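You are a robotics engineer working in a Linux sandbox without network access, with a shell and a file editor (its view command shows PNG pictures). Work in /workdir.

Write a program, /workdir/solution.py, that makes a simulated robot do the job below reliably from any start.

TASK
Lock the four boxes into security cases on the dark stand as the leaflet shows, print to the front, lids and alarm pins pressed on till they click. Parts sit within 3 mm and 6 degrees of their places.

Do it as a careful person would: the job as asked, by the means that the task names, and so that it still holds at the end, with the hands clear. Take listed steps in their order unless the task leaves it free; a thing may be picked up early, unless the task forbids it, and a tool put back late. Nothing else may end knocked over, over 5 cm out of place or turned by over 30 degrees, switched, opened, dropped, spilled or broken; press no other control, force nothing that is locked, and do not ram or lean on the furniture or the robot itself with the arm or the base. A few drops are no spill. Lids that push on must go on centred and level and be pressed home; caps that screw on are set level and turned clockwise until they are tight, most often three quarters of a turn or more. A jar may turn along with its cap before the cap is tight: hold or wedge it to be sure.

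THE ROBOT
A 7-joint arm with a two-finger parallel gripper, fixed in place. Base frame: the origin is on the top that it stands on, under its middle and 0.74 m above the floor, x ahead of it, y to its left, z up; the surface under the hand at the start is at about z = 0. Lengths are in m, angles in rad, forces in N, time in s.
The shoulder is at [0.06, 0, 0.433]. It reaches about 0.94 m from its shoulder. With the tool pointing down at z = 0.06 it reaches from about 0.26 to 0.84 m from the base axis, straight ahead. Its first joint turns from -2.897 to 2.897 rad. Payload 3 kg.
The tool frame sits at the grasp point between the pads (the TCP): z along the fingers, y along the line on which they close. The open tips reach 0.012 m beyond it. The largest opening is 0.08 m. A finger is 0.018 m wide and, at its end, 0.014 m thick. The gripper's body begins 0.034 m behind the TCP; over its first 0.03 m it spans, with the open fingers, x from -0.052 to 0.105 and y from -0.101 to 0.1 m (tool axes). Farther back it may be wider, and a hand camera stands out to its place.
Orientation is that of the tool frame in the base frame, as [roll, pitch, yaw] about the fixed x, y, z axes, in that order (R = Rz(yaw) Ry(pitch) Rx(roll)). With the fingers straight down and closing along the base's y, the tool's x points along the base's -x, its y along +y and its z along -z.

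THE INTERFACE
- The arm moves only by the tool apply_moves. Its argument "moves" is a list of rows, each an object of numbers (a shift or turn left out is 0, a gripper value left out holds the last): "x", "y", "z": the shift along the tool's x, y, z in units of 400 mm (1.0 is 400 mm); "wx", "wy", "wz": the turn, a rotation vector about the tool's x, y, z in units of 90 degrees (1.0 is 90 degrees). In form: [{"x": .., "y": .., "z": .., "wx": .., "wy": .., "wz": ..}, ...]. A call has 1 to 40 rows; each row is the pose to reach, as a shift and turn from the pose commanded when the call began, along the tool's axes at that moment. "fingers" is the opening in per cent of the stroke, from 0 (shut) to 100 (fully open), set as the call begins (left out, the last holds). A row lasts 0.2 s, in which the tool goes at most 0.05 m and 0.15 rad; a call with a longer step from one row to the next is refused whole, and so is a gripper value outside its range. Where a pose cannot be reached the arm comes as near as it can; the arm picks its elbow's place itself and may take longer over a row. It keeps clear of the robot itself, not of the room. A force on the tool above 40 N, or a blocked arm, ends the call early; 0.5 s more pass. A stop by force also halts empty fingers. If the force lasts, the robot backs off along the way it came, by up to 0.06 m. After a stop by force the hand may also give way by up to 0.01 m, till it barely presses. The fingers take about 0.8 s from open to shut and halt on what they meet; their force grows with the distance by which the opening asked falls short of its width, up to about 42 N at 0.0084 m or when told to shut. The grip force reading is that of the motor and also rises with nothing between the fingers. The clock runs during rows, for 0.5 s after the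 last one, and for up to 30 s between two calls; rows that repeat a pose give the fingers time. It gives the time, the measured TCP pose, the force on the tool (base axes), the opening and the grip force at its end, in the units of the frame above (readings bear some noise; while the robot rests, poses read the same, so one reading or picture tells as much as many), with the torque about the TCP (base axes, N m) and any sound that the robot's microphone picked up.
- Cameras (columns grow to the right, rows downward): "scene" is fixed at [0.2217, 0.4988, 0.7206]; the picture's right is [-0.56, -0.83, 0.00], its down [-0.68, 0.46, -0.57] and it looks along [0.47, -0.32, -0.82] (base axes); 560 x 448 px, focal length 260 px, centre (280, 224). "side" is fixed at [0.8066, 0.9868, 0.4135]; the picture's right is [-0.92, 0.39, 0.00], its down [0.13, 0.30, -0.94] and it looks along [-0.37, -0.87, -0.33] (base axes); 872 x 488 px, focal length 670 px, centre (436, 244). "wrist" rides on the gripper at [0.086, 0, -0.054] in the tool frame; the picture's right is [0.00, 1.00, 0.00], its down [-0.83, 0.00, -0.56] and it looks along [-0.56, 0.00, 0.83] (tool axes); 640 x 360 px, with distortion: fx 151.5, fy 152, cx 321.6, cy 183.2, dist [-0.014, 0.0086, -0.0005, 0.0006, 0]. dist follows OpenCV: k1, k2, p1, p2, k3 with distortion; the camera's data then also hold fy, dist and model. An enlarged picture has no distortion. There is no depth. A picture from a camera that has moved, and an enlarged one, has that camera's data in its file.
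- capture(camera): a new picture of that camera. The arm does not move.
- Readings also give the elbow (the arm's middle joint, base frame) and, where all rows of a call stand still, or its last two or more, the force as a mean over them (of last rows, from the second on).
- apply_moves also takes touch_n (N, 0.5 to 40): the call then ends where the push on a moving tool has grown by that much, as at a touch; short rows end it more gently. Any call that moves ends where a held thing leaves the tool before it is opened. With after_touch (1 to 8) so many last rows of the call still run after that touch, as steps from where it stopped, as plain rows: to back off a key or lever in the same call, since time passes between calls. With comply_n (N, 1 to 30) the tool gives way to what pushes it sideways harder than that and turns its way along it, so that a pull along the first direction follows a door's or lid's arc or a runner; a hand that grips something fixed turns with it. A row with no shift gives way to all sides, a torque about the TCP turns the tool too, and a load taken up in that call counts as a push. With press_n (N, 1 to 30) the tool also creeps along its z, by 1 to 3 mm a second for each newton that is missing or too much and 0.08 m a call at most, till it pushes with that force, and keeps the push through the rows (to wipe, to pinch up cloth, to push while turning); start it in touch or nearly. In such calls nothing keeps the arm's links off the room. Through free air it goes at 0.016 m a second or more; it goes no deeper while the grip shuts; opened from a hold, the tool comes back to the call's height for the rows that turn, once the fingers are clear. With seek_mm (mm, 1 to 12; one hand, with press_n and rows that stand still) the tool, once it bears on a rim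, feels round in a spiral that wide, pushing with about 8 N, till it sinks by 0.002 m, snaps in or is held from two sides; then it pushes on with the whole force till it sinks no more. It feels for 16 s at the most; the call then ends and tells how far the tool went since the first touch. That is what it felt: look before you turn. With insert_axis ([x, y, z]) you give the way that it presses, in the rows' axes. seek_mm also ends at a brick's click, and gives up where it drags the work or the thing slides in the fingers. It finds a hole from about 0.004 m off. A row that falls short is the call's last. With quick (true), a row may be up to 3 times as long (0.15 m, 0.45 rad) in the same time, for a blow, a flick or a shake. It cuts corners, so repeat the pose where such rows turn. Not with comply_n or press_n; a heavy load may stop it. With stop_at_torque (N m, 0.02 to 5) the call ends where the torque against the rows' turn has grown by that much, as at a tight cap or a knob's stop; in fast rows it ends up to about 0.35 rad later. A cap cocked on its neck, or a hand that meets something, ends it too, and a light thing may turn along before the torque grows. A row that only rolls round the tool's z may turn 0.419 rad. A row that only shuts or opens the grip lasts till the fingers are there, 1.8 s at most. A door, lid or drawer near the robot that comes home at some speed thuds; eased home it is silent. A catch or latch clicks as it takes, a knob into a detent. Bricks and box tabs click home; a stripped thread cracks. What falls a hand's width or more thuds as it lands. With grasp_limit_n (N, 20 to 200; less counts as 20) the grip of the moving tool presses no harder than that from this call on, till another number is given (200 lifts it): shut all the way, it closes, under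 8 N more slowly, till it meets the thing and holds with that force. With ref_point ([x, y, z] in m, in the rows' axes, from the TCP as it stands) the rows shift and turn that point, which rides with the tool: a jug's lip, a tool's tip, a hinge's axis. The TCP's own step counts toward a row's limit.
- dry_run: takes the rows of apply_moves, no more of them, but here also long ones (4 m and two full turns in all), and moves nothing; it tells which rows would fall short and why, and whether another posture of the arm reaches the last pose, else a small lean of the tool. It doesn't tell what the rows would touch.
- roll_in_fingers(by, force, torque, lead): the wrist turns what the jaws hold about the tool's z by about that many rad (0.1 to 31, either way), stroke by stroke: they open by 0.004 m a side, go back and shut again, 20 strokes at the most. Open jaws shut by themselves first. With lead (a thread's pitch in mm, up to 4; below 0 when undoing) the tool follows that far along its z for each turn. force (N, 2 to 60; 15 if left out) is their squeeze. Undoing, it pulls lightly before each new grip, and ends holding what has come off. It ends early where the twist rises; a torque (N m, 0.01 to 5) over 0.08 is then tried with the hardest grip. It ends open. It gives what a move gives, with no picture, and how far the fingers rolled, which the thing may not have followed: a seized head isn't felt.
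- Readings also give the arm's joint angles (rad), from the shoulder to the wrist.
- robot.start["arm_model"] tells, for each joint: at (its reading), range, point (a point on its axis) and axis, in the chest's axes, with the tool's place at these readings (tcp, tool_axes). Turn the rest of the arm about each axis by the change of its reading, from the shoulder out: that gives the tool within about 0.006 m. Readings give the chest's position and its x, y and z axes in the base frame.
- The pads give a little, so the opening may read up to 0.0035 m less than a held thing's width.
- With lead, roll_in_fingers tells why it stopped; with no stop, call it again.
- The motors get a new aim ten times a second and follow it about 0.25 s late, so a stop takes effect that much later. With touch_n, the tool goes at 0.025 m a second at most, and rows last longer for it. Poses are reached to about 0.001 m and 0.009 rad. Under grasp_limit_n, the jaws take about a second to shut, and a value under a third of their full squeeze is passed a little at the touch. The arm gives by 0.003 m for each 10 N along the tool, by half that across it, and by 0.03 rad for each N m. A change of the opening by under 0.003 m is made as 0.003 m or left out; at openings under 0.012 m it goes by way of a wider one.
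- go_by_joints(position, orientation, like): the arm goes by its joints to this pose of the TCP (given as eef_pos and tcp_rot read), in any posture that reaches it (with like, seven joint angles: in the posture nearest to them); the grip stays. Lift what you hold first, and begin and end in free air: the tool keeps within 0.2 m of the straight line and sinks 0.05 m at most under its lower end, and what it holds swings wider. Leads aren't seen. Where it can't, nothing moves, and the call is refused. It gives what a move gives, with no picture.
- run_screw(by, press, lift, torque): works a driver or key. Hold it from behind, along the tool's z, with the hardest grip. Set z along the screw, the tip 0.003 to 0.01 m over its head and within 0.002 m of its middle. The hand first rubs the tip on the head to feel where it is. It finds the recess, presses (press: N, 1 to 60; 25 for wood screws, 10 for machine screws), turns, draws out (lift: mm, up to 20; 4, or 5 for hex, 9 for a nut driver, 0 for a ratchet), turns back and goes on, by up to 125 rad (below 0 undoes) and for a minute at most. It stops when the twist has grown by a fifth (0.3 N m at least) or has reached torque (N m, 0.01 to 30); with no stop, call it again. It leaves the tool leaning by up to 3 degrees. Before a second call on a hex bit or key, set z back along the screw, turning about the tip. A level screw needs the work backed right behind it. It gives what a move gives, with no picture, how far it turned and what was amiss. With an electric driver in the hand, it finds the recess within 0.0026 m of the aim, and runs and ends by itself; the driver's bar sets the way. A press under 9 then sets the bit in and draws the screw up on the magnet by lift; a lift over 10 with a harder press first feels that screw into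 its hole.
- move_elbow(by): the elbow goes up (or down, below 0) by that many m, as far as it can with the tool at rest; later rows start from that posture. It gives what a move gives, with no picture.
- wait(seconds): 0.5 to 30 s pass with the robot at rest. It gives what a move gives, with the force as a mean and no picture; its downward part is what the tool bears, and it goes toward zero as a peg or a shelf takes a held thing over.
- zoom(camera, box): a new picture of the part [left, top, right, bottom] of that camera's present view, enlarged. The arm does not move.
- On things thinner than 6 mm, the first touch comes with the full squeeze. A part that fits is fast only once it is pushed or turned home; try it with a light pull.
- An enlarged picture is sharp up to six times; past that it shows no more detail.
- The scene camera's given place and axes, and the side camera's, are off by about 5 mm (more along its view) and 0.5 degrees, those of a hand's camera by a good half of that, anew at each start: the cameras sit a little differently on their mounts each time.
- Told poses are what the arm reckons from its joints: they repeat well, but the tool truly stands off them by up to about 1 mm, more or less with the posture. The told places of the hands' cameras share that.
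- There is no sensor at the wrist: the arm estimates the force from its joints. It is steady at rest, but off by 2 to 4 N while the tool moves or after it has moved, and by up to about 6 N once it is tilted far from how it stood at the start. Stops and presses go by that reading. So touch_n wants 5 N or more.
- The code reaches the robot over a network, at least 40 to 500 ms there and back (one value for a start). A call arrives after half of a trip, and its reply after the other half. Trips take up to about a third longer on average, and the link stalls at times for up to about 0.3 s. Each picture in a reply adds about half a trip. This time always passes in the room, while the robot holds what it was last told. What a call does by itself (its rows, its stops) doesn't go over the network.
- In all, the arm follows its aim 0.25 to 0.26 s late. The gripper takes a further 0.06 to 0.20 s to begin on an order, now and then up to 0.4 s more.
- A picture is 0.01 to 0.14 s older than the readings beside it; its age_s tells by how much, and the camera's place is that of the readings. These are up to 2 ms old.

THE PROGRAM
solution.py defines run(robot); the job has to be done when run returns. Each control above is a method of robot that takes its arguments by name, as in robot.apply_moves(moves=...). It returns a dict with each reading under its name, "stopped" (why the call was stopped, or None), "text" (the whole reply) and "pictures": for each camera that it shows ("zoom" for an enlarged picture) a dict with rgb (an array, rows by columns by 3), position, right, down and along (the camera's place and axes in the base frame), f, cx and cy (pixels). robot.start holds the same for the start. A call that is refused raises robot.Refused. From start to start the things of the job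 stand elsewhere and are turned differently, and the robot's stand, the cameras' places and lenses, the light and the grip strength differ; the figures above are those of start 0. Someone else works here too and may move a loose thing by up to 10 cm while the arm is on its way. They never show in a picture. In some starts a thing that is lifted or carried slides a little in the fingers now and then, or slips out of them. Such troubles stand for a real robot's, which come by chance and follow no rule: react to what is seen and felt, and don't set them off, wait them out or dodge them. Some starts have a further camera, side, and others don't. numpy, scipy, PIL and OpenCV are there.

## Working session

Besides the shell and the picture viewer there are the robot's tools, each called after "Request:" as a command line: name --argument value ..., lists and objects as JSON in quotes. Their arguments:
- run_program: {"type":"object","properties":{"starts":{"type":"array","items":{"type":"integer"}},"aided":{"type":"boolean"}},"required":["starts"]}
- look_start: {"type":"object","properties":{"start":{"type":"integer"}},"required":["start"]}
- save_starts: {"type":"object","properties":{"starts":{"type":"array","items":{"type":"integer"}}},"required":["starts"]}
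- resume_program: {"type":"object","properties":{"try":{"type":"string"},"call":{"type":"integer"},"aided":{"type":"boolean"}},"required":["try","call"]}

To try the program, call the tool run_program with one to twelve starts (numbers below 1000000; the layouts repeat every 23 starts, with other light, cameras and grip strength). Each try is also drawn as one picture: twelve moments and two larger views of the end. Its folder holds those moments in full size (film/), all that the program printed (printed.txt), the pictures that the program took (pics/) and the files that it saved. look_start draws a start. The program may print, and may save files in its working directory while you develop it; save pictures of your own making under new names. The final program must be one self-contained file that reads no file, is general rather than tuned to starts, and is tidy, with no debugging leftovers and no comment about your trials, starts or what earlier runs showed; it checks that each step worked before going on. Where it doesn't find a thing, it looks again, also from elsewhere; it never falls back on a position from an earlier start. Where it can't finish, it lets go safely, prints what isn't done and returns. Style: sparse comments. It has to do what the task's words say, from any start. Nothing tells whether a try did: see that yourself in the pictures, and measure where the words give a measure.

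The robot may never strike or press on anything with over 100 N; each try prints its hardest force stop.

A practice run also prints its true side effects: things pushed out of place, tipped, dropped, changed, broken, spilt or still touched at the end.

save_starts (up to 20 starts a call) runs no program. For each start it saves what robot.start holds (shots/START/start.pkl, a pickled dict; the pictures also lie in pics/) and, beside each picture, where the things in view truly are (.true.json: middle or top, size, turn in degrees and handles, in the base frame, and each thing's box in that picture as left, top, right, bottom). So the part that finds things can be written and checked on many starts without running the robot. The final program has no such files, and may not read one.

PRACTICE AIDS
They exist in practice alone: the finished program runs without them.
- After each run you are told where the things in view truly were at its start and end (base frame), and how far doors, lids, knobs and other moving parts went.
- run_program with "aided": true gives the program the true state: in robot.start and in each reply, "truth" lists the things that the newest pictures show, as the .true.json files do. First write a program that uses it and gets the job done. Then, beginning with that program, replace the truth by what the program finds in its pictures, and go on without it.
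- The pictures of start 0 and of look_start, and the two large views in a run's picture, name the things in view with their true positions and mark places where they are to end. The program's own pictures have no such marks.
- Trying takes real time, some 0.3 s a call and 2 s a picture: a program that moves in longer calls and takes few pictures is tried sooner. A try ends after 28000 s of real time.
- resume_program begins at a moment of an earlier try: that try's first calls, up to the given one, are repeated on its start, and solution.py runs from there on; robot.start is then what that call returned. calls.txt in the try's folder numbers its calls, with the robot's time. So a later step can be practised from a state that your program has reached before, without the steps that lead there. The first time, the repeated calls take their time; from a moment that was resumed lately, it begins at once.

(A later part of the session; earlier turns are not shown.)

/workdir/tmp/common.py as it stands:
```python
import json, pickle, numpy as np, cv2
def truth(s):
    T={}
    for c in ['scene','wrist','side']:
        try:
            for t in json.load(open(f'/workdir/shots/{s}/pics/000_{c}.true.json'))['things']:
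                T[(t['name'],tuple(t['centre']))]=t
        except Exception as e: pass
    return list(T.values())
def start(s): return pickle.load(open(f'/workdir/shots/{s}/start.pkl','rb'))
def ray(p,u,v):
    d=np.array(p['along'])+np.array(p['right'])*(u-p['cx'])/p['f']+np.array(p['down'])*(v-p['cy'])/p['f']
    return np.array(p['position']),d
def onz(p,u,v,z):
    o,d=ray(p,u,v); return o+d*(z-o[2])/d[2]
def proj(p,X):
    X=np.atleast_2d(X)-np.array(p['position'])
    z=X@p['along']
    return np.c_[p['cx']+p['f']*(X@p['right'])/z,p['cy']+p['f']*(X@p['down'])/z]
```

View /workdir/tmp/a.png

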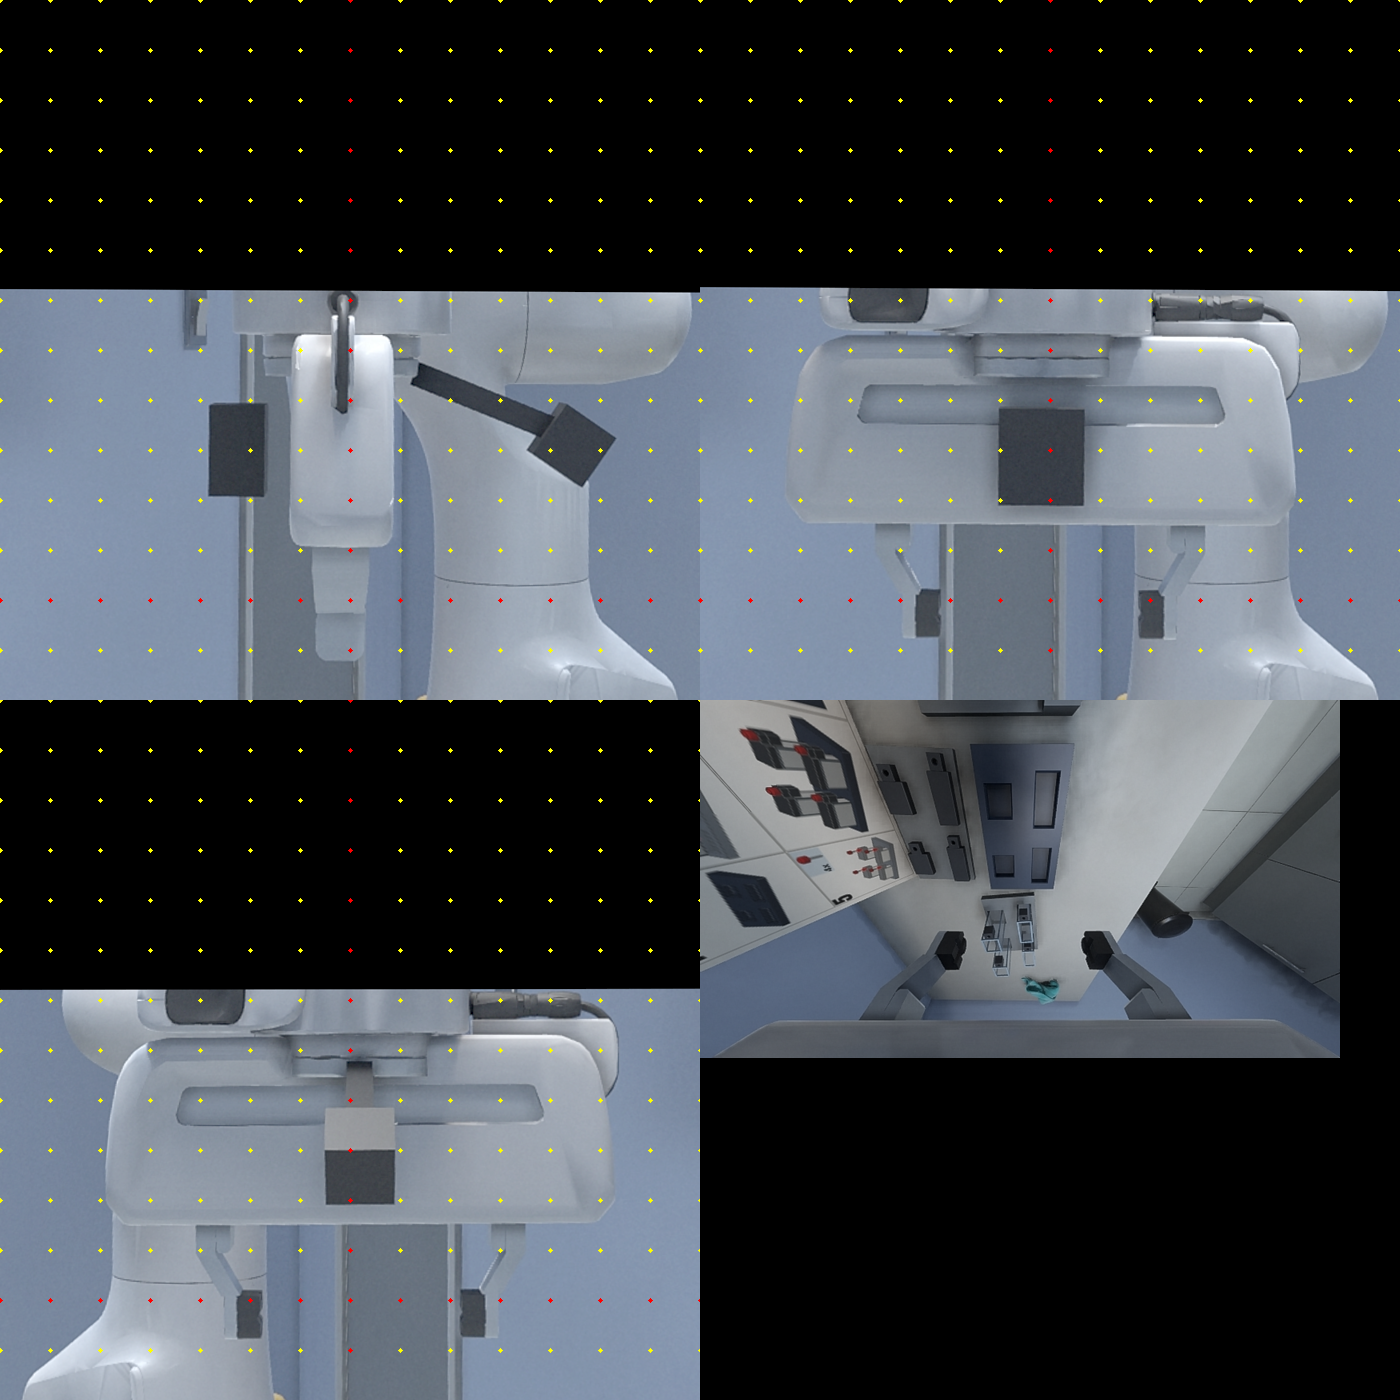

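```bash
mkdir -p /workdir/src && cd /workdir/src && cat > p1_geometry.py <<'E'
"""Locks the four boxes into security cases: cases, boxes, lids, pins, in the leaflet's order.

Things are found by fitting their edges in the pictures. In each thing's own frame x points to
the right as seen from the front, y to the back and z up. Lengths are in m.
"""
import itertools

import cv2
import numpy as np
from scipy.spatial.transform import Rotation

X, Y, Z = np.eye(3)


class Trouble(Exception):
    """A step that did not work."""


# ---------------------------------------------------------------- geometry

def frame(shift=(0, 0, 0), turn=(0, 0, 0)):
    shift, turn = np.broadcast_arrays(np.asarray(shift, float), np.asarray(turn, float))
    T = np.zeros(shift.shape[:-1] + (4, 4))
    T[..., :3, :3] = Rotation.from_rotvec(turn.reshape(-1, 3).copy()).as_matrix().reshape(T[..., :3, :3].shape)
    T[..., :3, 3], T[..., 3, 3] = shift, 1
    return T


def axes(x, y, z, origin):
    T = np.zeros(np.shape(x)[:-1] + (4, 4))
    T[..., :3, :] = np.stack(np.broadcast_arrays(x, y, z, origin), -1)
    T[..., 3, 3] = 1
    return T


def inv(T):
    return np.linalg.inv(T)


def place(T, points):
    return points @ np.swapaxes(T[..., :3, :3], -1, -2) + (T[:3, 3] if T.ndim == 2 else T[..., None, :3, 3])


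def raised(T, height):
    return frame(np.multiply.outer(height, Z)) @ T


def turn_of(T):
    return Rotation.from_matrix(T[:3, :3]).as_rotvec()


def yaw_of(T):
    return np.arctan2(T[1, 0] - T[0, 1], T[0, 0] + T[1, 1])


def apart(A, B):
    """Distance and angle between two poses."""
    return np.linalg.norm(A[:3, 3] - B[:3, 3]), np.linalg.norm(turn_of(inv(A) @ B))


def dot(a, b):
    return (a * b).sum(-1)


def unit(v):
    return v / np.maximum(np.linalg.norm(v, axis=-1, keepdims=True), 1e-12)


class Blocks:
    """Oriented boxes, each a centre frame and half sizes."""

    def __init__(self, T, half):
        self.T, self.half = T, half

    @staticmethod
    def of(*bounds):
        b = np.reshape(bounds, (-1, 3, 2)).astype(float)
        return Blocks(frame(b.mean(2)), (b[..., 1] - b[..., 0]) / 2)

    @staticmethod
    def join(many):
        many = [Blocks.of(), *many]
        return Blocks(np.concatenate([b.T for b in many]), np.concatenate([b.half for b in many]))

    def at(self, T):
        return Blocks(T[..., None, :, :] @ self.T, self.half)

    def near(self, points, reach):
        keep = self.distances(points.reshape(-1, 3)).min(0) < reach
        return Blocks(self.T[keep], self.half[keep])

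    def distances(self, points):
        """Signed distance of each point (..., 3) from each box."""
        local = np.einsum('...ni,...nij->...nj', points[..., None, :] - self.T[..., :3, 3], self.T[..., :3, :3])
        out = np.abs(local) - self.half
        return np.linalg.norm(np.maximum(out, 0), axis=-1) + np.minimum(out.max(-1), 0)

    def gap(self, other):
        """Least gap between these boxes (in any number of poses) and the others, by separating axes."""
        M = inv(self.T)[..., None, :, :] @ other.T
        R, t = M[..., :3, :3], M[..., :3, 3, None]
        Q, a, b = np.abs(R), self.half[..., None, :, None], other.half[:, None, :]
        p, q = [1, 2, 0], [2, 0, 1]
        own = (np.abs(t) - a)[..., 0] - (Q * b).sum(-1)
        theirs = np.abs((R * t).sum(-2)) - (Q * a).sum(-2) - other.half
        crossed = (np.abs(t[..., q, :] * R[..., p, :] - t[..., p, :] * R[..., q, :])
                   - a[..., p, :] * Q[..., q, :] - a[..., q, :] * Q[..., p, :]
                   - b[..., p] * Q[..., q] - b[..., q] * Q[..., p])
        crossed = np.where(Q < .99, crossed / np.sqrt(np.maximum(1 - Q ** 2, .01)), -1)
        gaps = np.maximum(np.maximum(own, theirs).max(-1), crossed.max((-1, -2)))
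        return gaps.min((-1, -2), initial=1)

    def hide(self, eye, points, slack=.0003):
        """Which points lie behind a box as seen from the eye."""
        back = inv(self.T)
        start = place(back, eye[None])
        way = place(back, points) - start
        way[np.abs(way) < 1e-9] = 1e-9
        half = self.half[:, None] - slack
        t0, t1 = (-half - start) / way, (half - start) / way
        enter, leave = np.minimum(t0, t1).max(-1), np.maximum(t0, t1).min(-1)
        return ((enter < leave) & (enter < 1) & (leave > 0)).any(0)
E
cat > p3_arm.py <<'E'


# ---------------------------------------------------------------- the arm's shape

SHOULDER = np.array([.06, 0, .433])
UPPER, KNEE, FORE, WRIST, REACH = .316, .0825, .384, .088, .207
LIMITS = np.array([[-2.862, 2.862], [-1.727, 1.727], [-2.862, 2.862], [.55, 3.036],
                   [-2.862, 2.862], [-.575, 3.124], [-3.647, 2.076]])
TIP, PAD_BACK, PAD_HALF, STROKE = .012, -.0045, .009, .08
CAMERA = frame((.092, 0, -.064), -.597 * Y)
STALK = frame((.056, 0, -.081), -.42 * Y)
HAND = Blocks.join([
    Blocks.of((-.019, .019, -.103, .103, -.06, -.034), (-.023, .023, -.103, .106, -.125, -.06),
              (-.032, .032, -.045, .045, -.11, -.075), (-.053, -.03, -.017, .017, -.081, -.043),
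              (-.04, .04, -.09, .045, -.14, -.108)),
    Blocks.of((-.013, .013, -.013, .013, -.013, .013)).at(CAMERA),
    Blocks.of((-.035, .035, -.005, .005, -.005, .005)).at(STALK)])
TABLE = Blocks.of((-2, 2, -2, 2, -.1, 0))
MOUNT = Blocks.of((-.2, .14, -.125, .22, 0, .1), (-.09, .125, -.095, .095, .1, .115), (-.19, -.11, .13, .21, 0, 1.2))
TRUNK = np.array([[.06, 0, z, r] for z, r in ((.12, .072), (.16, .068), (.2, .063), (.24, .06), (.28, .06),
                                              (.32, .06), (.36, .06), (.4, .06))] + [[0, 0, .13, .09]])


def fingers(width):
    """The two fingers at the given openings, in the tool frame."""
    part = Blocks.of((-PAD_HALF, PAD_HALF, 0, .0145, PAD_BACK, TIP), (-.0105, .0105, .008, .021, -.018, PAD_BACK),
                     (-.0105, .0105, .012, .027, -.034, -.018))
    side = frame(np.multiply.outer(width, Y / 2))[..., None, :, :] @ part.T
    return Blocks(np.concatenate([side, frame(turn=np.pi * Z) @ side], -3), np.tile(part.half, (2, 1)))


def forward(q):
    """Tool pose, balls round the outer links and balls round the shoulder, for joint angles (..., 7)."""
    c, s = np.cos(q)[..., None], np.sin(q)[..., None]
    c, s = np.moveaxis(c, -2, 0), np.moveaxis(s, -2, 0)
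    a2 = c[0] * Y - s[0] * X
    a3 = s[1] * (c[0] * X + s[0] * Y) + c[1] * Z
    a4 = c[2] * a2 + s[2] * np.cross(a3, a2)
    ahead = np.cross(a4, a3)
    a5 = c[3] * a3 + s[3] * ahead
    a6 = c[4] * a4 + s[4] * np.cross(a5, a4)
    across = np.cross(a6, a5)
    z, out = c[5] * a5 + s[5] * across, s[5] * a5 - c[5] * across
    x = -c[6] * out - s[6] * np.cross(z, out)
    elbow = SHOULDER + UPPER * a3 + KNEE * ahead
    wrist = elbow + FORE * a5 - KNEE * np.cross(a4, a5)
    flange = wrist + WRIST * out

    def balls(*items):
        return np.stack([np.concatenate([p, np.full(p.shape[:-1] + (1,), r)], -1) for p, r in items], -2)

    outer = balls((wrist, .05), (wrist + .075 * a6, .05), (wrist - .08 * a5 + .085 * a6, .03),
                  (wrist - .15 * a5 + .07 * a6, .035), (wrist - .23 * a5, .058), (wrist + .045 * out, .05),
                  (flange - .045 * z, .045), (flange, .046), (flange + .055 * z, .046),
                  (elbow + .05 * a4, .06), (elbow - .05 * a4, .06), (SHOULDER + .19 * a3, .06))
    inner = balls((SHOULDER + .065 * a2, .06), (SHOULDER - .065 * a2, .06), (SHOULDER - .04 * a2 - .06 * Z, .06),
                  (SHOULDER + .04 * a2 + .06 * a3, .06))
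    return axes(x, np.cross(z, x), z, flange + REACH * z), outer, inner


def postures(T, step=.16):
    """Joint angles (..., n, 7) along all self-motions that give the tool poses T; NaN where there are none."""
    last, bend, flip = (g.ravel() for g in np.meshgrid(np.arange(LIMITS[6, 0] + .1, LIMITS[6, 1], step), (1, -1), (1, -1)))
    x, y, z, tcp = (T[..., None, :3, k] for k in range(4))
    out = np.sin(last)[:, None] * y - np.cos(last)[:, None] * x
    span = tcp - REACH * z - WRIST * out - SHOULDER
    k0, k1 = UPPER * FORE - KNEE ** 2, KNEE * (UPPER + FORE)
    with np.errstate(invalid='ignore'):
        q4 = np.arctan2(k1, k0) + np.arccos((dot(span, span) - UPPER ** 2 - FORE ** 2 - 2 * KNEE ** 2) / 2 / np.hypot(k0, k1))
        c4, s4 = np.cos(q4)[..., None], np.sin(q4)[..., None]
        along, aside = FORE + UPPER * c4 + KNEE * s4, KNEE * c4 - UPPER * s4 - KNEE
        q6 = np.arctan2(dot(span, out), dot(span, z)) + bend * np.arccos(along[..., 0] / np.hypot(dot(span, out), dot(span, z)))
        q6 = (q6 + 2) % (2 * np.pi) - 2
        a5 = np.cos(q6)[..., None] * z + np.sin(q6)[..., None] * out
        side = (span - along * a5) / aside
        a3, a4, a6 = c4 * a5 - s4 * side, np.cross(a5, side), np.cross(out, z)
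        q1, q2 = np.arctan2(flip * a3[..., 1], flip * a3[..., 0]), flip * np.arccos(a3[..., 2])
    a2 = np.cos(q1)[..., None] * Y - np.sin(q1)[..., None] * X
    q3 = np.arctan2(dot(np.cross(a2, a4), a3), dot(a2, a4))
    q5 = np.arctan2(dot(np.cross(a4, a6), a5), dot(a4, a6))
    return np.stack([q1, q2, q3, q4, q5, q6, last + 0 * q1], -1)


def arm_gaps(q, room):
    """Gap between the arm's links and the room, and between hand or forearm and the robot's own trunk."""
    T, outer, inner = forward(q)
    to_room = (room.distances(outer[..., :3]) - outer[..., 3:]).min((-1, -2), initial=1)
    trunk = np.concatenate([np.broadcast_to(TRUNK, q.shape[:-1] + TRUNK.shape), inner], -2)
    fore = outer[..., :9, None, :]
    links = np.linalg.norm(fore[..., :3] - trunk[..., None, :, :3], axis=-1) - fore[..., 3] - trunk[..., None, :, 3]
    hand = HAND.distances(place(inv(T), trunk[..., :3])) - trunk[..., 3:]
    return to_room, np.minimum(links.min((-1, -2)), hand.min((-1, -2)))


def squeeze(gap, least, ample):
    """Cost of a tight gap: 0 when ample, 1 at the least that is allowed, infinite below."""
    return np.where(gap >= least, (np.maximum(ample - gap, 0) / (ample - least)) ** 2, np.inf)


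def best_posture(T, room):
    """For runs of tool poses (n, m, 4, 4): the cost and the joint angles of the easiest posture along each."""
    q = postures(T)
    slack = np.nan_to_num(np.minimum(q - LIMITS[:, 0], LIMITS[:, 1] - q), nan=-1)
    cost = squeeze(slack, .03, np.array([.4, .3, .4, .18, .4, .25, .4])).sum(-1)
    cost += np.nan_to_num(q ** 2) @ [.01, 0, .1, 0, .1, 0, 0]
    cost = cost.max(1) + np.nan_to_num(np.ptp(q, axis=1)).max(-1) ** 2 * .15
    rank = np.argsort(cost, 1)[:, :14]
    cost, q = np.take_along_axis(cost, rank, 1), np.take_along_axis(np.swapaxes(q, 1, 2), rank[..., None, None], 1)
    fine = np.isfinite(cost)
    to_room, to_self = arm_gaps(q[fine], room)
    cost[fine] += (squeeze(to_room, .01, .04) + squeeze(to_self, .012, .04)).max(1)
    pick, rows = cost.argmin(1), np.arange(len(cost))
    return cost[rows, pick], q[rows, pick]
E
cat > p2_things.py <<'E'


# ---------------------------------------------------------------- the things

WALL, TAB, TAB_HALF, HOLE_OUT, CAP, PLUG, POCKET_FLOOR = .003, .022, .01, .011, .014, .007, .008
HEAD, HEAD_RADIUS, SHANK, SHANK_RADIUS = .016, .0095, .031, .0027
HALVES = {'tall': (.025, .02, .102), 'wide': (.041, .017, .07)}
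ROWS, COLUMNS = {'wide': -.04, 'tall': .04}, (-.07, .055)


def ring(x0, x1, y0, y1, z):
    corners = [(x0, y0, z), (x1, y0, z), (x1, y1, z), (x0, y1, z)]
    return list(zip(corners, corners[1:] + corners[:1]))


def uprights(x0, x1, y0, y1, z0, z1):
    return [((x, y, z0), (x, y, z1)) for x in (x0, x1) for y in (y0, y1)]


def cuboid(*b):
    return ring(*b[:5]) + ring(*b[:4], b[5]) + uprights(*b)


def circle(x, z, radius, n=16):
    a = np.linspace(0, 2 * np.pi, n + 1)
    points = np.c_[x + radius * np.cos(a) / np.cos(np.pi / n), radius * np.sin(a) / np.cos(np.pi / n), z + 0 * a]
    return list(zip(points, points[1:]))


class Kind:
    """Edges that show, solids that hide, a hull to keep clear of, and zones (bounds, closing axes) to grip."""

    def __init__(self, name, edges, solids, hull=None, zones=(), dips=(), rounds=()):
        self.name, self.zones, self.dips, self.rounds = name, zones, dips, rounds
        self.edges = np.reshape(edges, (-1, 2, 3)).astype(float)
        self.solids = solids if isinstance(solids, Blocks) else Blocks.of(*solids)
        self.hull = Blocks.of(*hull) if hull else self.solids


def case_kind(size):
    a, b, h = HALVES[size]
    block, body = (a, a + TAB, -TAB_HALF, TAB_HALF, h - TAB, h - .0002), (-a, a, -b, b, 0, h)
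    bar, u, v = .0033, a + .0003, b + .0003
    rim = [(-u, u, -v, bar - v), (-u, u, v - bar, v), (-u, bar - u, -v, v), (u - bar, u, -v, v)]
    posts = [(x, x + bar, y, y + bar, 0, h - WALL) for x in (-u, u - bar) for y in (-v, v - bar)]
    edges = cuboid(*block) + circle(a + HOLE_OUT, h, .0046) + [e for p in posts for e in uprights(*p)]
    for z in (h, h - WALL):
        edges += ring(-u, u, -v, v, z) + ring(bar - u, u - bar, bar - v, v - bar, z)
    zones = [(body, (0, 1, 2)), ((-a,) + block[1:], (0,))]
    return Kind(size + ' case', edges, [block] + posts + [r + (h - WALL, h) for r in rim], [body, block], zones, (.016, .012, .0095))


def box_kind(size):
    a, b, h = np.array(HALVES[size]) - (.0045, .0045, .013)
    body, seen = (-a, a, -b, b, 0, h), (.0002 - a, a - .0002, .0002 - b, b - .0002, .0002, h - .0002)
    return Kind(size + ' box', cuboid(*seen), [seen], [body], [(body, (0, 1, 2))], (.012, .0095))


def lid_kind(size):
    a, b, _ = HALVES[size]
    cap, tab = (-a, a, -b, b, 0, CAP), (a, a + TAB, -TAB_HALF, TAB_HALF, 0, CAP)
    seen = (.0005 - a, a - .0005, .0005 - b, b - .0005, .0004, CAP - .0004)
    plug = (WALL - a, a - WALL, WALL - b, b - WALL, -PLUG, 0)
    edges = cuboid(*seen) + cuboid(*tab) + circle(a + HOLE_OUT, CAP, .0048)
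    zones = [(cap, (1,)), (tab, (1,)), ((-a,) + tab[1:], (0,))]
    return Kind(size + ' lid', edges, [seen, tab], [cap, tab, plug], zones, (.012,))


def pin_kind():
    r, s = HEAD_RADIUS, SHANK_RADIUS
    head, core = (-r, r, -r, r, 0, HEAD), .85 * r
    rounds = [((0, r), (HEAD - .004, r), (HEAD, .006)), ((.004 - SHANK, s), (0, s))]
    return Kind('pin', circle(0, HEAD, .006), [(-core, core, -core, core, 0, HEAD - .003)],
                [head, (-s, s, -s, s, -SHANK, 0)], [(head, (1,))], (.014,), rounds)


def stand_kind():
    top = .026
    edges, solids = cuboid(-.13, .13, -.075, .075, 0, top)[4:], [(-.13, .13, -.075, .075, 0, POCKET_FLOOR)]
    for size, y in ROWS.items():
        a, b = HALVES[size][0] + .00275, HALVES[size][1] + .00275
        for x in COLUMNS:
            edges += ring(x - a, x + a, y - b, y + b, top) + ring(x - a + .002, x + a - .002, y - b + .002, y + b - .002, top - .003)
        cuts = (-.13, COLUMNS[0] - a, COLUMNS[0] + a, COLUMNS[1] - a, COLUMNS[1] + a, .13)
        half = sorted((0, np.sign(y) * .075))
        solids += [(*cuts[k:k + 2], *half, 0, top) for k in (0, 2, 4)]
        solids += [(-.13, .13, half[0], y - b, 0, top), (-.13, .13, y + b, half[1], 0, top)]
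    return Kind('stand', edges, solids, [(-.13, .13, -.075, .075, 0, top)])


def tray_kind(name, *slabs):
    return Kind(name, [e for s in slabs for e in ring(*s[:4], s[5])], slabs)


def leaflet_kind():
    lean = frame(turn=1.075 * X)
    board = Blocks.of((-.21, .21, 0, .3, -.004, 0)).at(lean)
    return Kind('leaflet', place(lean, np.array(ring(-.21, .21, 0, .3, 0))), board)


CASES, BOXES, LIDS = ({size: make(size) for size in HALVES} for make in (case_kind, box_kind, lid_kind))
PIN, STAND, LEAFLET = pin_kind(), stand_kind(), leaflet_kind()
TRAYS = {
    tray_kind('box tray', (-.106, .106, -.082, .068, 0, .016), (-.106, .106, -.128, -.082, 0, .037)):
        [(BOXES[s], (x, y, .004)) for s, y in ROWS.items() for x in (-.05, .05)]
        + [(PIN, (x, -.105, .037)) for x in (-.075, -.025, .025, .075)],
    tray_kind('case tray', (-.119, .119, -.07, .07, 0, .016)):
        [(CASES[s], (x, y, .004)) for s, y in ROWS.items() for x in (-.0735, .0515)],
    tray_kind('lid tray', (-.12, .12, -.065, .065, 0, .012)):
        [(LIDS[s], (x, y, .012)) for s, y in ROWS.items() for x in (-.0735, .0515)],
}


class Thing:
    def __init__(self, kind, T, seat=None):
        self.kind, self.T, self.seat = kind, T, seat
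E
cat > p4_grips.py <<'E'


# ---------------------------------------------------------------- choosing a grip

class Grips:
    """Ways to hold a part: tool poses in the part's frame, with width, opening and cost."""

    def __init__(self, kind, ups=(Z,)):
        found = []
        for (bounds, closings), up in itertools.product(kind.zones, ups):
            low, high = np.reshape(bounds, (3, 2)).T
            for k in closings:
                if abs(up[k]) < .5 and high[k] - low[k] < STROKE - .006:
                    found += self.along_face(kind, low, high, np.eye(3)[k], up)
        T, self.width, cost = (np.array(column) for column in zip(*found))
        self.opening = np.minimum(self.width + .012, STROKE)
        own = np.minimum(fingers(self.width + .002).at(T).gap(kind.hull) + .004, HAND.at(T).gap(kind.hull))
        keep = own > .004
        self.T, self.width, self.opening, self.cost = T[keep], self.width[keep], self.opening[keep], cost[keep]

    @staticmethod
    def along_face(kind, low, high, closing, up):
        size, across = high - low, np.cross(closing, up)
        room = max(np.abs(across) @ size / 2 - PAD_HALF, 0)
        offsets = np.linspace(-room, room, 2 * int(room / .008 + .5) + 1) if room > .004 else [0]
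        top = (low + high) / 2 + up * size / 2
        width, centre = closing @ size, kind.hull.T[0, :3, 3]
        for side, tilt, offset, dip in itertools.product((1, -1), np.radians(np.arange(-56, 57, 7)), offsets, kind.dips):
            z, y = np.sin(tilt) * across - np.cos(tilt) * up, side * closing
            tcp = top + offset * across + (TIP * np.cos(tilt) + PAD_HALF * abs(np.sin(tilt)) - dip) * up
            x = np.cross(y, z)
            cost = (tilt ** 2 + (dot(tcp - centre, across) / .05) ** 2 + (kind.dips[0] - dip) * 60
                    + max(width - .06, 0) * 40 + .15 * (1 - x[0]) * (kind is not PIN) + 3 * max(-x @ up - .3, 0))
            yield axes(x, y, z, tcp), width, cost


def hand_cost(T, opening, room, near_fingers=None):
    """Cost of the hand's nearness to the room, for tool poses T."""
    room = room.near(T[..., :3, 3], .2)
    cost = squeeze(HAND.at(T).gap(room), .003, .012)
    tips = room.near(T[..., :3, 3], .09) if near_fingers is None else near_fingers
    return cost + .3 * squeeze(fingers(opening).at(T).gap(tips), .0008, .002)


def reach_cost(T, cost, rise, room, most=120):
    """Adds the arm's cost to the cheapest of the tool poses T; gives the postures at the top of the rise."""
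    tried = np.argsort(cost)[:most]
    tried = tried[np.isfinite(cost[tried])]
    total, q = np.full(len(T), np.inf), np.zeros((len(T), 7))
    if len(tried):
        extra, found = best_posture(np.stack([T[tried], raised(T[tried], rise)], 1), room)
        total[tried], q[tried] = cost[tried] + extra, found[:, 1]
    return total, q
E
cd /workdir && cat > dev/lay.py <<'E'
import sys,glob; sys.path.insert(0,'/workdir/tmp')
from common import truth,start
import numpy as np
def load(pattern='/workdir/src/p*.py'):
    import types
    m=types.ModuleType('sol'); exec(compile(''.join(open(f).read() for f in sorted(glob.glob(pattern))),'sol','exec'),m.__dict__); return m
def layout(m,s):
    T=truth(s); g=lambda n:[t for t in T if n in t['name']]
    def F(L):
        c=np.mean([t['centre'] for t in L],0); c[2]=0
        return m.frame(c,np.radians(L[0]['yaw'])*m.Z)
    out={'stand':F(g('stand')),'case tray':F([t for t in g('security case') if 'stand' not in t['name']]),'lid tray':F(g('lid')),'box tray':F(g('box'))}
    return out
E
cat > dev/plan_test.py <<'E'
from lay import *
import time
m=load(); globals().update({k:v for k,v in m.__dict__.items() if not k.startswith('__')})
q=np.array([0.0288, -0.37385, 0.0391, 2.70107, 0.01955, 0.81437, 0.05201]); T=forward(q)[0]; print(T.round(4))
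Q=postures(T); ok=np.isfinite(Q).all(1); print(np.abs(forward(Q[ok])[0]-T).max(),ok.sum())
G={}
def plan(part,goal,room,rise):
    kind=part.kind
    if kind not in G: G[kind]=Grips(kind)
    g=G[kind]
    res=[]
    spins=frame(turn=np.outer(np.arange(24)*np.pi/12,Z)) if kind is PIN else np.eye(4)[None]
    for P,r in zip((part.T,goal),rise):
        T=(P@spins)[:,None]@g.T[None]
        c=hand_cost(T,np.broadcast_to(g.opening,T.shape[:2]),room)
        res.append((T,c))
    base=g.cost+res[0][1].min(0)+res[1][1].min(0)
    out=[]
    for (T,c),r in zip(res,rise):
        tot,q=reach_cost(T.reshape(-1,4,4),(c-c.min(0,where=np.isfinite(c),initial=1e3)+base).ravel(),r,room,most=2000)
        tot=tot.reshape(c.shape); out.append((tot.min(0)-np.where(np.isfinite(base),base,0),tot.argmin(0),q.reshape(*c.shape,7),T))
    tot=base+out[0][0]+out[1][0]; k=tot.argmin()
    Ts=[o[3][o[1][k],k] for o in out]; qs=[o[2][o[1][k],k] for o in out]
    return tot[k],g,k,Ts,qs
for s in map(int,sys.argv[1:]):
    L=layout(m,s); things=[Thing(STAND,L['stand']),Thing(LEAFLET,L['lid tray']@frame((.06,.07,0)))]; parts=[]
    for tr,items in TRAYS.items():
        things.append(Thing(tr,L[tr.name]))
        parts+=[Thing(k,L[tr.name]@frame(p)) for k,p in items]
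    print('=== start',s); t0=time.time()
    for step,sizes in ((CASES,('wide','tall')),(BOXES,('tall','wide')),(LIDS,('wide','tall')),(None,('wide','tall'))):
        for size in sizes:
            for col in COLUMNS:
                kind=step[size] if step else PIN; a,b,h=HALVES[size]
                off={id(CASES):(0,0,0),id(BOXES):(0,0,h-(h-.013)+.0135),id(LIDS):(0,0,h),id(None):(a+HOLE_OUT,0,h+CAP)}[id(step)]
                goal=L['stand']@frame((col,ROWS[size],POCKET_FLOOR))@frame(off)
                best=None
                for p in [p for p in parts if p.kind is kind and p.seat is None]:
                    room=Blocks.join([TABLE,MOUNT]+[t.kind.hull.at(t.T) for t in things+parts if t is not p])
                    r=plan(p,goal,room,(.045,.045))
                    if best is None or r[0]<best[0][0]: best=(r,p,room)
                (c,g,k,Ts,qs),p,room=best
                gt=g.T[k]
                if c>float(__import__('os').environ.get('TH',0)): print(f'{kind.name:10s} cost {c:.2f} tcp',(gt[:3,3]*1e3).round(0),'x',gt[:3,0].round(2),'w',round(g.width[k]*1e3),'gap',[round(float(HAND.at(T).gap(room))*1e3) for T in Ts],'self',[round(float(arm_gaps(q,room)[1])*1e3) for q in qs],qs[0].round(1),qs[1].round(1))
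                p.T=goal if step is not BOXES else goal@frame((0,0,-.0235)); p.seat=1
    print('t',round(time.time()-t0))
E
cd dev && python3 plan_test.py 0 9
```

```text
[[-1.000e+00  2.000e-04 -2.000e-04  4.444e-01]
 [ 2.000e-04  1.000e+00 -1.000e-04  2.560e-02]
 [ 2.000e-04 -1.000e-04 -1.000e+00  3.467e-01]
 [ 0.000e+00  0.000e+00  0.000e+00  1.000e+00]]
2.275957200481571e-15 100
=== start 0
wide case  cost 0.94 tcp [-24.   0.  75.] x [ 0.93 -0.    0.36] w 34 gap [8, 60] self [327, 267] [ 0.6  1.2  0.   0.9 -0.1  1.4 -0.2] [ 0.6  0.7 -0.   1.9  0.   0.9 -0. ]
wide case  cost 1.33 tcp [24.  0. 73.] x [ 1. -0.  0.] w 34 gap [5, 46] self [326, 145] [ 0.5  1.2  0.1  0.9 -0.1  1.  -0.2] [ 0.5  0.3  0.   2.8 -0.   0.1 -0. ]
tall case  cost 0.01 tcp [ 0.  0. 98.] x [ 1. -0.  0.] w 40 gap [39, 62] self [301, 220] [ 0.4  0.9  0.   1.5 -0.   0.8 -0.3] [ 0.4  0.5 -0.   2.3  0.   0.4 -0.2]
tall case  cost 0.08 tcp [  0.   0. 100.] x [ 0.97  0.   -0.24] w 40 gap [109, 58] self [325, 134] [ 0.4  1.2  0.1  0.9  0.   0.8 -0.3] [ 0.1  0.3  0.2  2.8 -0.1 -0.2 -0.2]
tall box   cost 0.06 tcp [ 0.  0. 89.] x [ 1. -0.  0.] w 31 gap [46, 47] self [131, 219] [-0.1  0.2 -0.   2.8  0.1  0.1 -1. ] [ 0.4  0.4 -0.   2.3  0.   0.4 -0.2]
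tall box   cost 0.24 tcp [ 0.  0. 91.] x [ 0.97 -0.    0.24] w 31 gap [62, 44] self [97, 186] [-0.1  0.2 -0.4  2.9 -0.7  0.2 -0.5] [ 0.5  0.2 -0.1  2.5 -0.   0.6 -0.2]
wide box   cost 0.17 tcp [ 0.  0. 59.] x [ 0.97 -0.    0.24] w 25 gap [38, 12] self [104, 242] [ 0.2  0.3 -0.2  2.9 -0.6  0.2 -0.2] [ 0.6  0.5 -0.   2.1  0.   0.7 -0. ]
wide box   cost 0.52 tcp [-9.  0. 60.] x [ 0.88 -0.    0.47] w 25 gap [32, 13] self [73, 212] [-0.1  0.3 -0.1  2.9 -1.   0.5 -0. ] [ 0.6  0.4 -0.   2.3 -0.   0.9 -0. ]
wide lid   cost 0.18 tcp [-16.   0.  16.] x [ 0.97 -0.    0.24] w 34 gap [14, 16] self [289, 249] [ 0.3  0.9 -0.   1.7 -0.1  0.8 -0.3] [ 0.6  0.6 -0.   2.   0.   0.8 -0. ]
wide lid   cost 1.10 tcp [-16.   0.  14.] x [ 1. -0.  0.] w 34 gap [3, 16] self [222, 163] [ 0.2  0.7 -0.   2.3  0.1  0.2 -0.7] [ 0.5  0.3  0.   2.6 -0.   0.2 -0. ]
tall lid   cost 0.64 tcp [11.  0. 14.] x [ 0. -1.  0.] w 72 gap [13, 48] self [279, 212] [ 0.1  0.9 -0.   1.8  0.   0.5  0.9] [ 0.3  0.4  0.   2.3 -0.   0.4  1.4]
tall lid   cost 0.64 tcp [11.  0. 14.] x [ 0. -1.  0.] w 72 gap [13, 34] self [235, 147] [ 0.   0.7 -0.   2.2  0.1  0.3  0.8] [ 0.1  0.2  0.1  2.7 -0.1  0.2  1.4]
pin        cost 0.13 tcp [ 0.  0. 16.] x [ 0.97 -0.    0.24] w 19 gap [21, 12] self [98, 215] [-0.   0.3  0.2  2.9 -0.4  0.2  0.3] [ 0.5  0.4 -0.   2.3  0.   0.7 -0. ]
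pin        cost 0.29 tcp [ 0.  0. 17.] x [-0.88  0.    0.47] w 19 gap [31, 15] self [95, 174] [ 0.2  0.3 -0.   2.9  0.2  0.5 -0. ] [ 0.9  0.2 -0.2  2.6 -0.4  0.7 -0.3]
pin        cost 0.44 tcp [ 0.  0. 17.] x [ 0.82 -0.    0.57] w 19 gap [25, 22] self [71, 259] [-0.3  0.3  0.2  2.9 -0.2  0.6  0.1] [ 0.1  0.6  0.2  1.9 -0.1  1.3  0.1]
pin        cost 0.55 tcp [ 0.  0. 16.] x [-0.97  0.   -0.24] w 19 gap [31, 37] self [46, 150] [-0.4  0.5  0.5  2.9  2.  -0.2  1.3] [-0.1  0.1  0.4  2.6  0.   0.6 -2.9]
t 65
=== start 9
wide case  cost 0.89 tcp [-32.   0.  69.] x [ 0.88 -0.    0.47] w 34 gap [8, 16] self [281, 156] [ 0.5  0.8 -0.   1.8 -0.1  1.1 -0.2] [ 0.6  0.3 -0.3  2.7 -0.1  0.6 -0.2]
wide case  cost 1.54 tcp [-32.   0.  74.] x [ 0.97 -0.    0.24] w 34 gap [9, 26] self [198, 43] [ 0.3  0.4  0.1  2.4 -0.2  0.5 -0.2] [-0.1  0.4  0.5  2.8  2.2 -0.3 -2.4]
tall case  cost 0.13 tcp [ -8.   0. 100.] x [ 0.97 -0.    0.24] w 40 gap [65, 58] self [258, 128] [ 0.4  0.6 -0.   2.  -0.1  0.8 -0.3] [ 0.3  0.1 -0.3  2.9 -0.3  0.4 -0.3]
tall case  cost 0.62 tcp [ 0.  0. 99.] x [ 0.99 -0.    0.12] w 40 gap [71, 33] self [193, 57] [ 0.3  0.3 -0.1  2.5 -0.1  0.4 -0.5] [-0.7  0.3  0.6  2.8  2.2 -0.3 -2.9]
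tall box   cost 0.34 tcp [-12.   0.  91.] x [ 0.97 -0.    0.24] w 31 gap [31, 46] self [124, 129] [-0.6  0.3 -0.5  2.9  0.8 -0.1 -2.6] [ 0.4  0.  -0.3  2.9 -0.3  0.4 -0.3]
tall box   cost 0.73 tcp [ 0.  7. 92.] x [ 0.   -0.82  0.57] w 41 gap [82, 40] self [181, 103] [-0.7  0.3 -0.3  2.6 -0.1  0.8 -0.2] [-1.2  0.   0.6  2.9  0.3  0.8  0.1]
wide box   cost 0.77 tcp [ 0.  0. 58.] x [ 0.99  0.   -0.12] w 25 gap [40, 14] self [110, 78] [-1.6  0.3  0.2  2.9  0.9  0.  -3.1] [ 1.1  0.2 -0.5  2.9  2.   0.1 -2.1]
wide box   cost 2.29 tcp [ 0.  0. 59.] x [ 0.   -0.97  0.24] w 73 gap [20, 12] self [77, 30] [-0.   0.4 -0.7  2.9  1.2  0.3 -1.1] [-1.1  0.4  0.9  2.9  2.4 -0.3 -1.6]
wide lid   cost 0.31 tcp [-16.   0.  16.] x [ 0.93 -0.    0.36] w 34 gap [15, 16] self [199, 131] [ 0.3  0.6 -0.3  2.5 -0.3  0.4 -0.5] [ 0.6  0.1 -0.3  2.9 -0.2  0.5 -0.2]
wide lid   cost inf tcp [16.  0. 16.] x [-0.56  0.    0.83] w 34 gap [-17, -25] self [294, 294] [0. 0. 0. 0. 0. 0. 0.] [0. 0. 0. 0. 0. 0. 0.]
tall lid   cost 1.24 tcp [11.  0. 15.] x [ 0.   -0.99 -0.12] w 72 gap [21, 46] self [186, 123] [-0.1  0.6 -0.1  2.5 -0.  -0.1  0.6] [-0.4  0.3  0.7  2.7  2.1 -0.3 -1. ]
tall lid   cost 1.44 tcp [11.  0. 14.] x [ 0. -1.  0.] w 72 gap [13, 34] self [167, 51] [-0.6  0.5 -0.   2.6 -0.  -0.   0.3] [-1.2  0.2  0.9  2.8  2.5 -0.2 -1.8]
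pin        cost 0.74 tcp [ 0.  0. 16.] x [ 0.97 -0.    0.24] w 19 gap [41, 13] self [85, 43] [-1.3  0.3 -0.3  2.9  0.8  0.2 -0.5] [-0.1  0.3 -0.3  2.8 -2.2 -0.3 -3.2]
pin        cost 3.22 tcp [ 0.  0. 16.] x [ 0.93  0.   -0.36] w 19 gap [39, 3] self [55, 19] [-2.3  0.3  0.4  2.9 -0.9  0.4 -2.7] [-0.5  0.4  0.5  2.9  2.5 -0.4  0.5]
pin        cost 0.49 tcp [ 0.  0. 17.] x [-0.82  0.    0.57] w 19 gap [25, 27] self [67, 156] [-1.2  0.3 -0.3  2.9  0.3  0.6 -0.2] [ 0.2  0.1 -0.3  2.7  0.   1.  -0. ]
pin        cost 0.68 tcp [ 0.  0. 17.] x [-0.74  0.    0.67] w 19 gap [19, 18] self [50, 97] [-1.   0.4 -0.3  2.9  0.5  0.7 -0.2] [-0.9  0.   0.4  2.9 -0.1  1.  -0. ]
t 52
```

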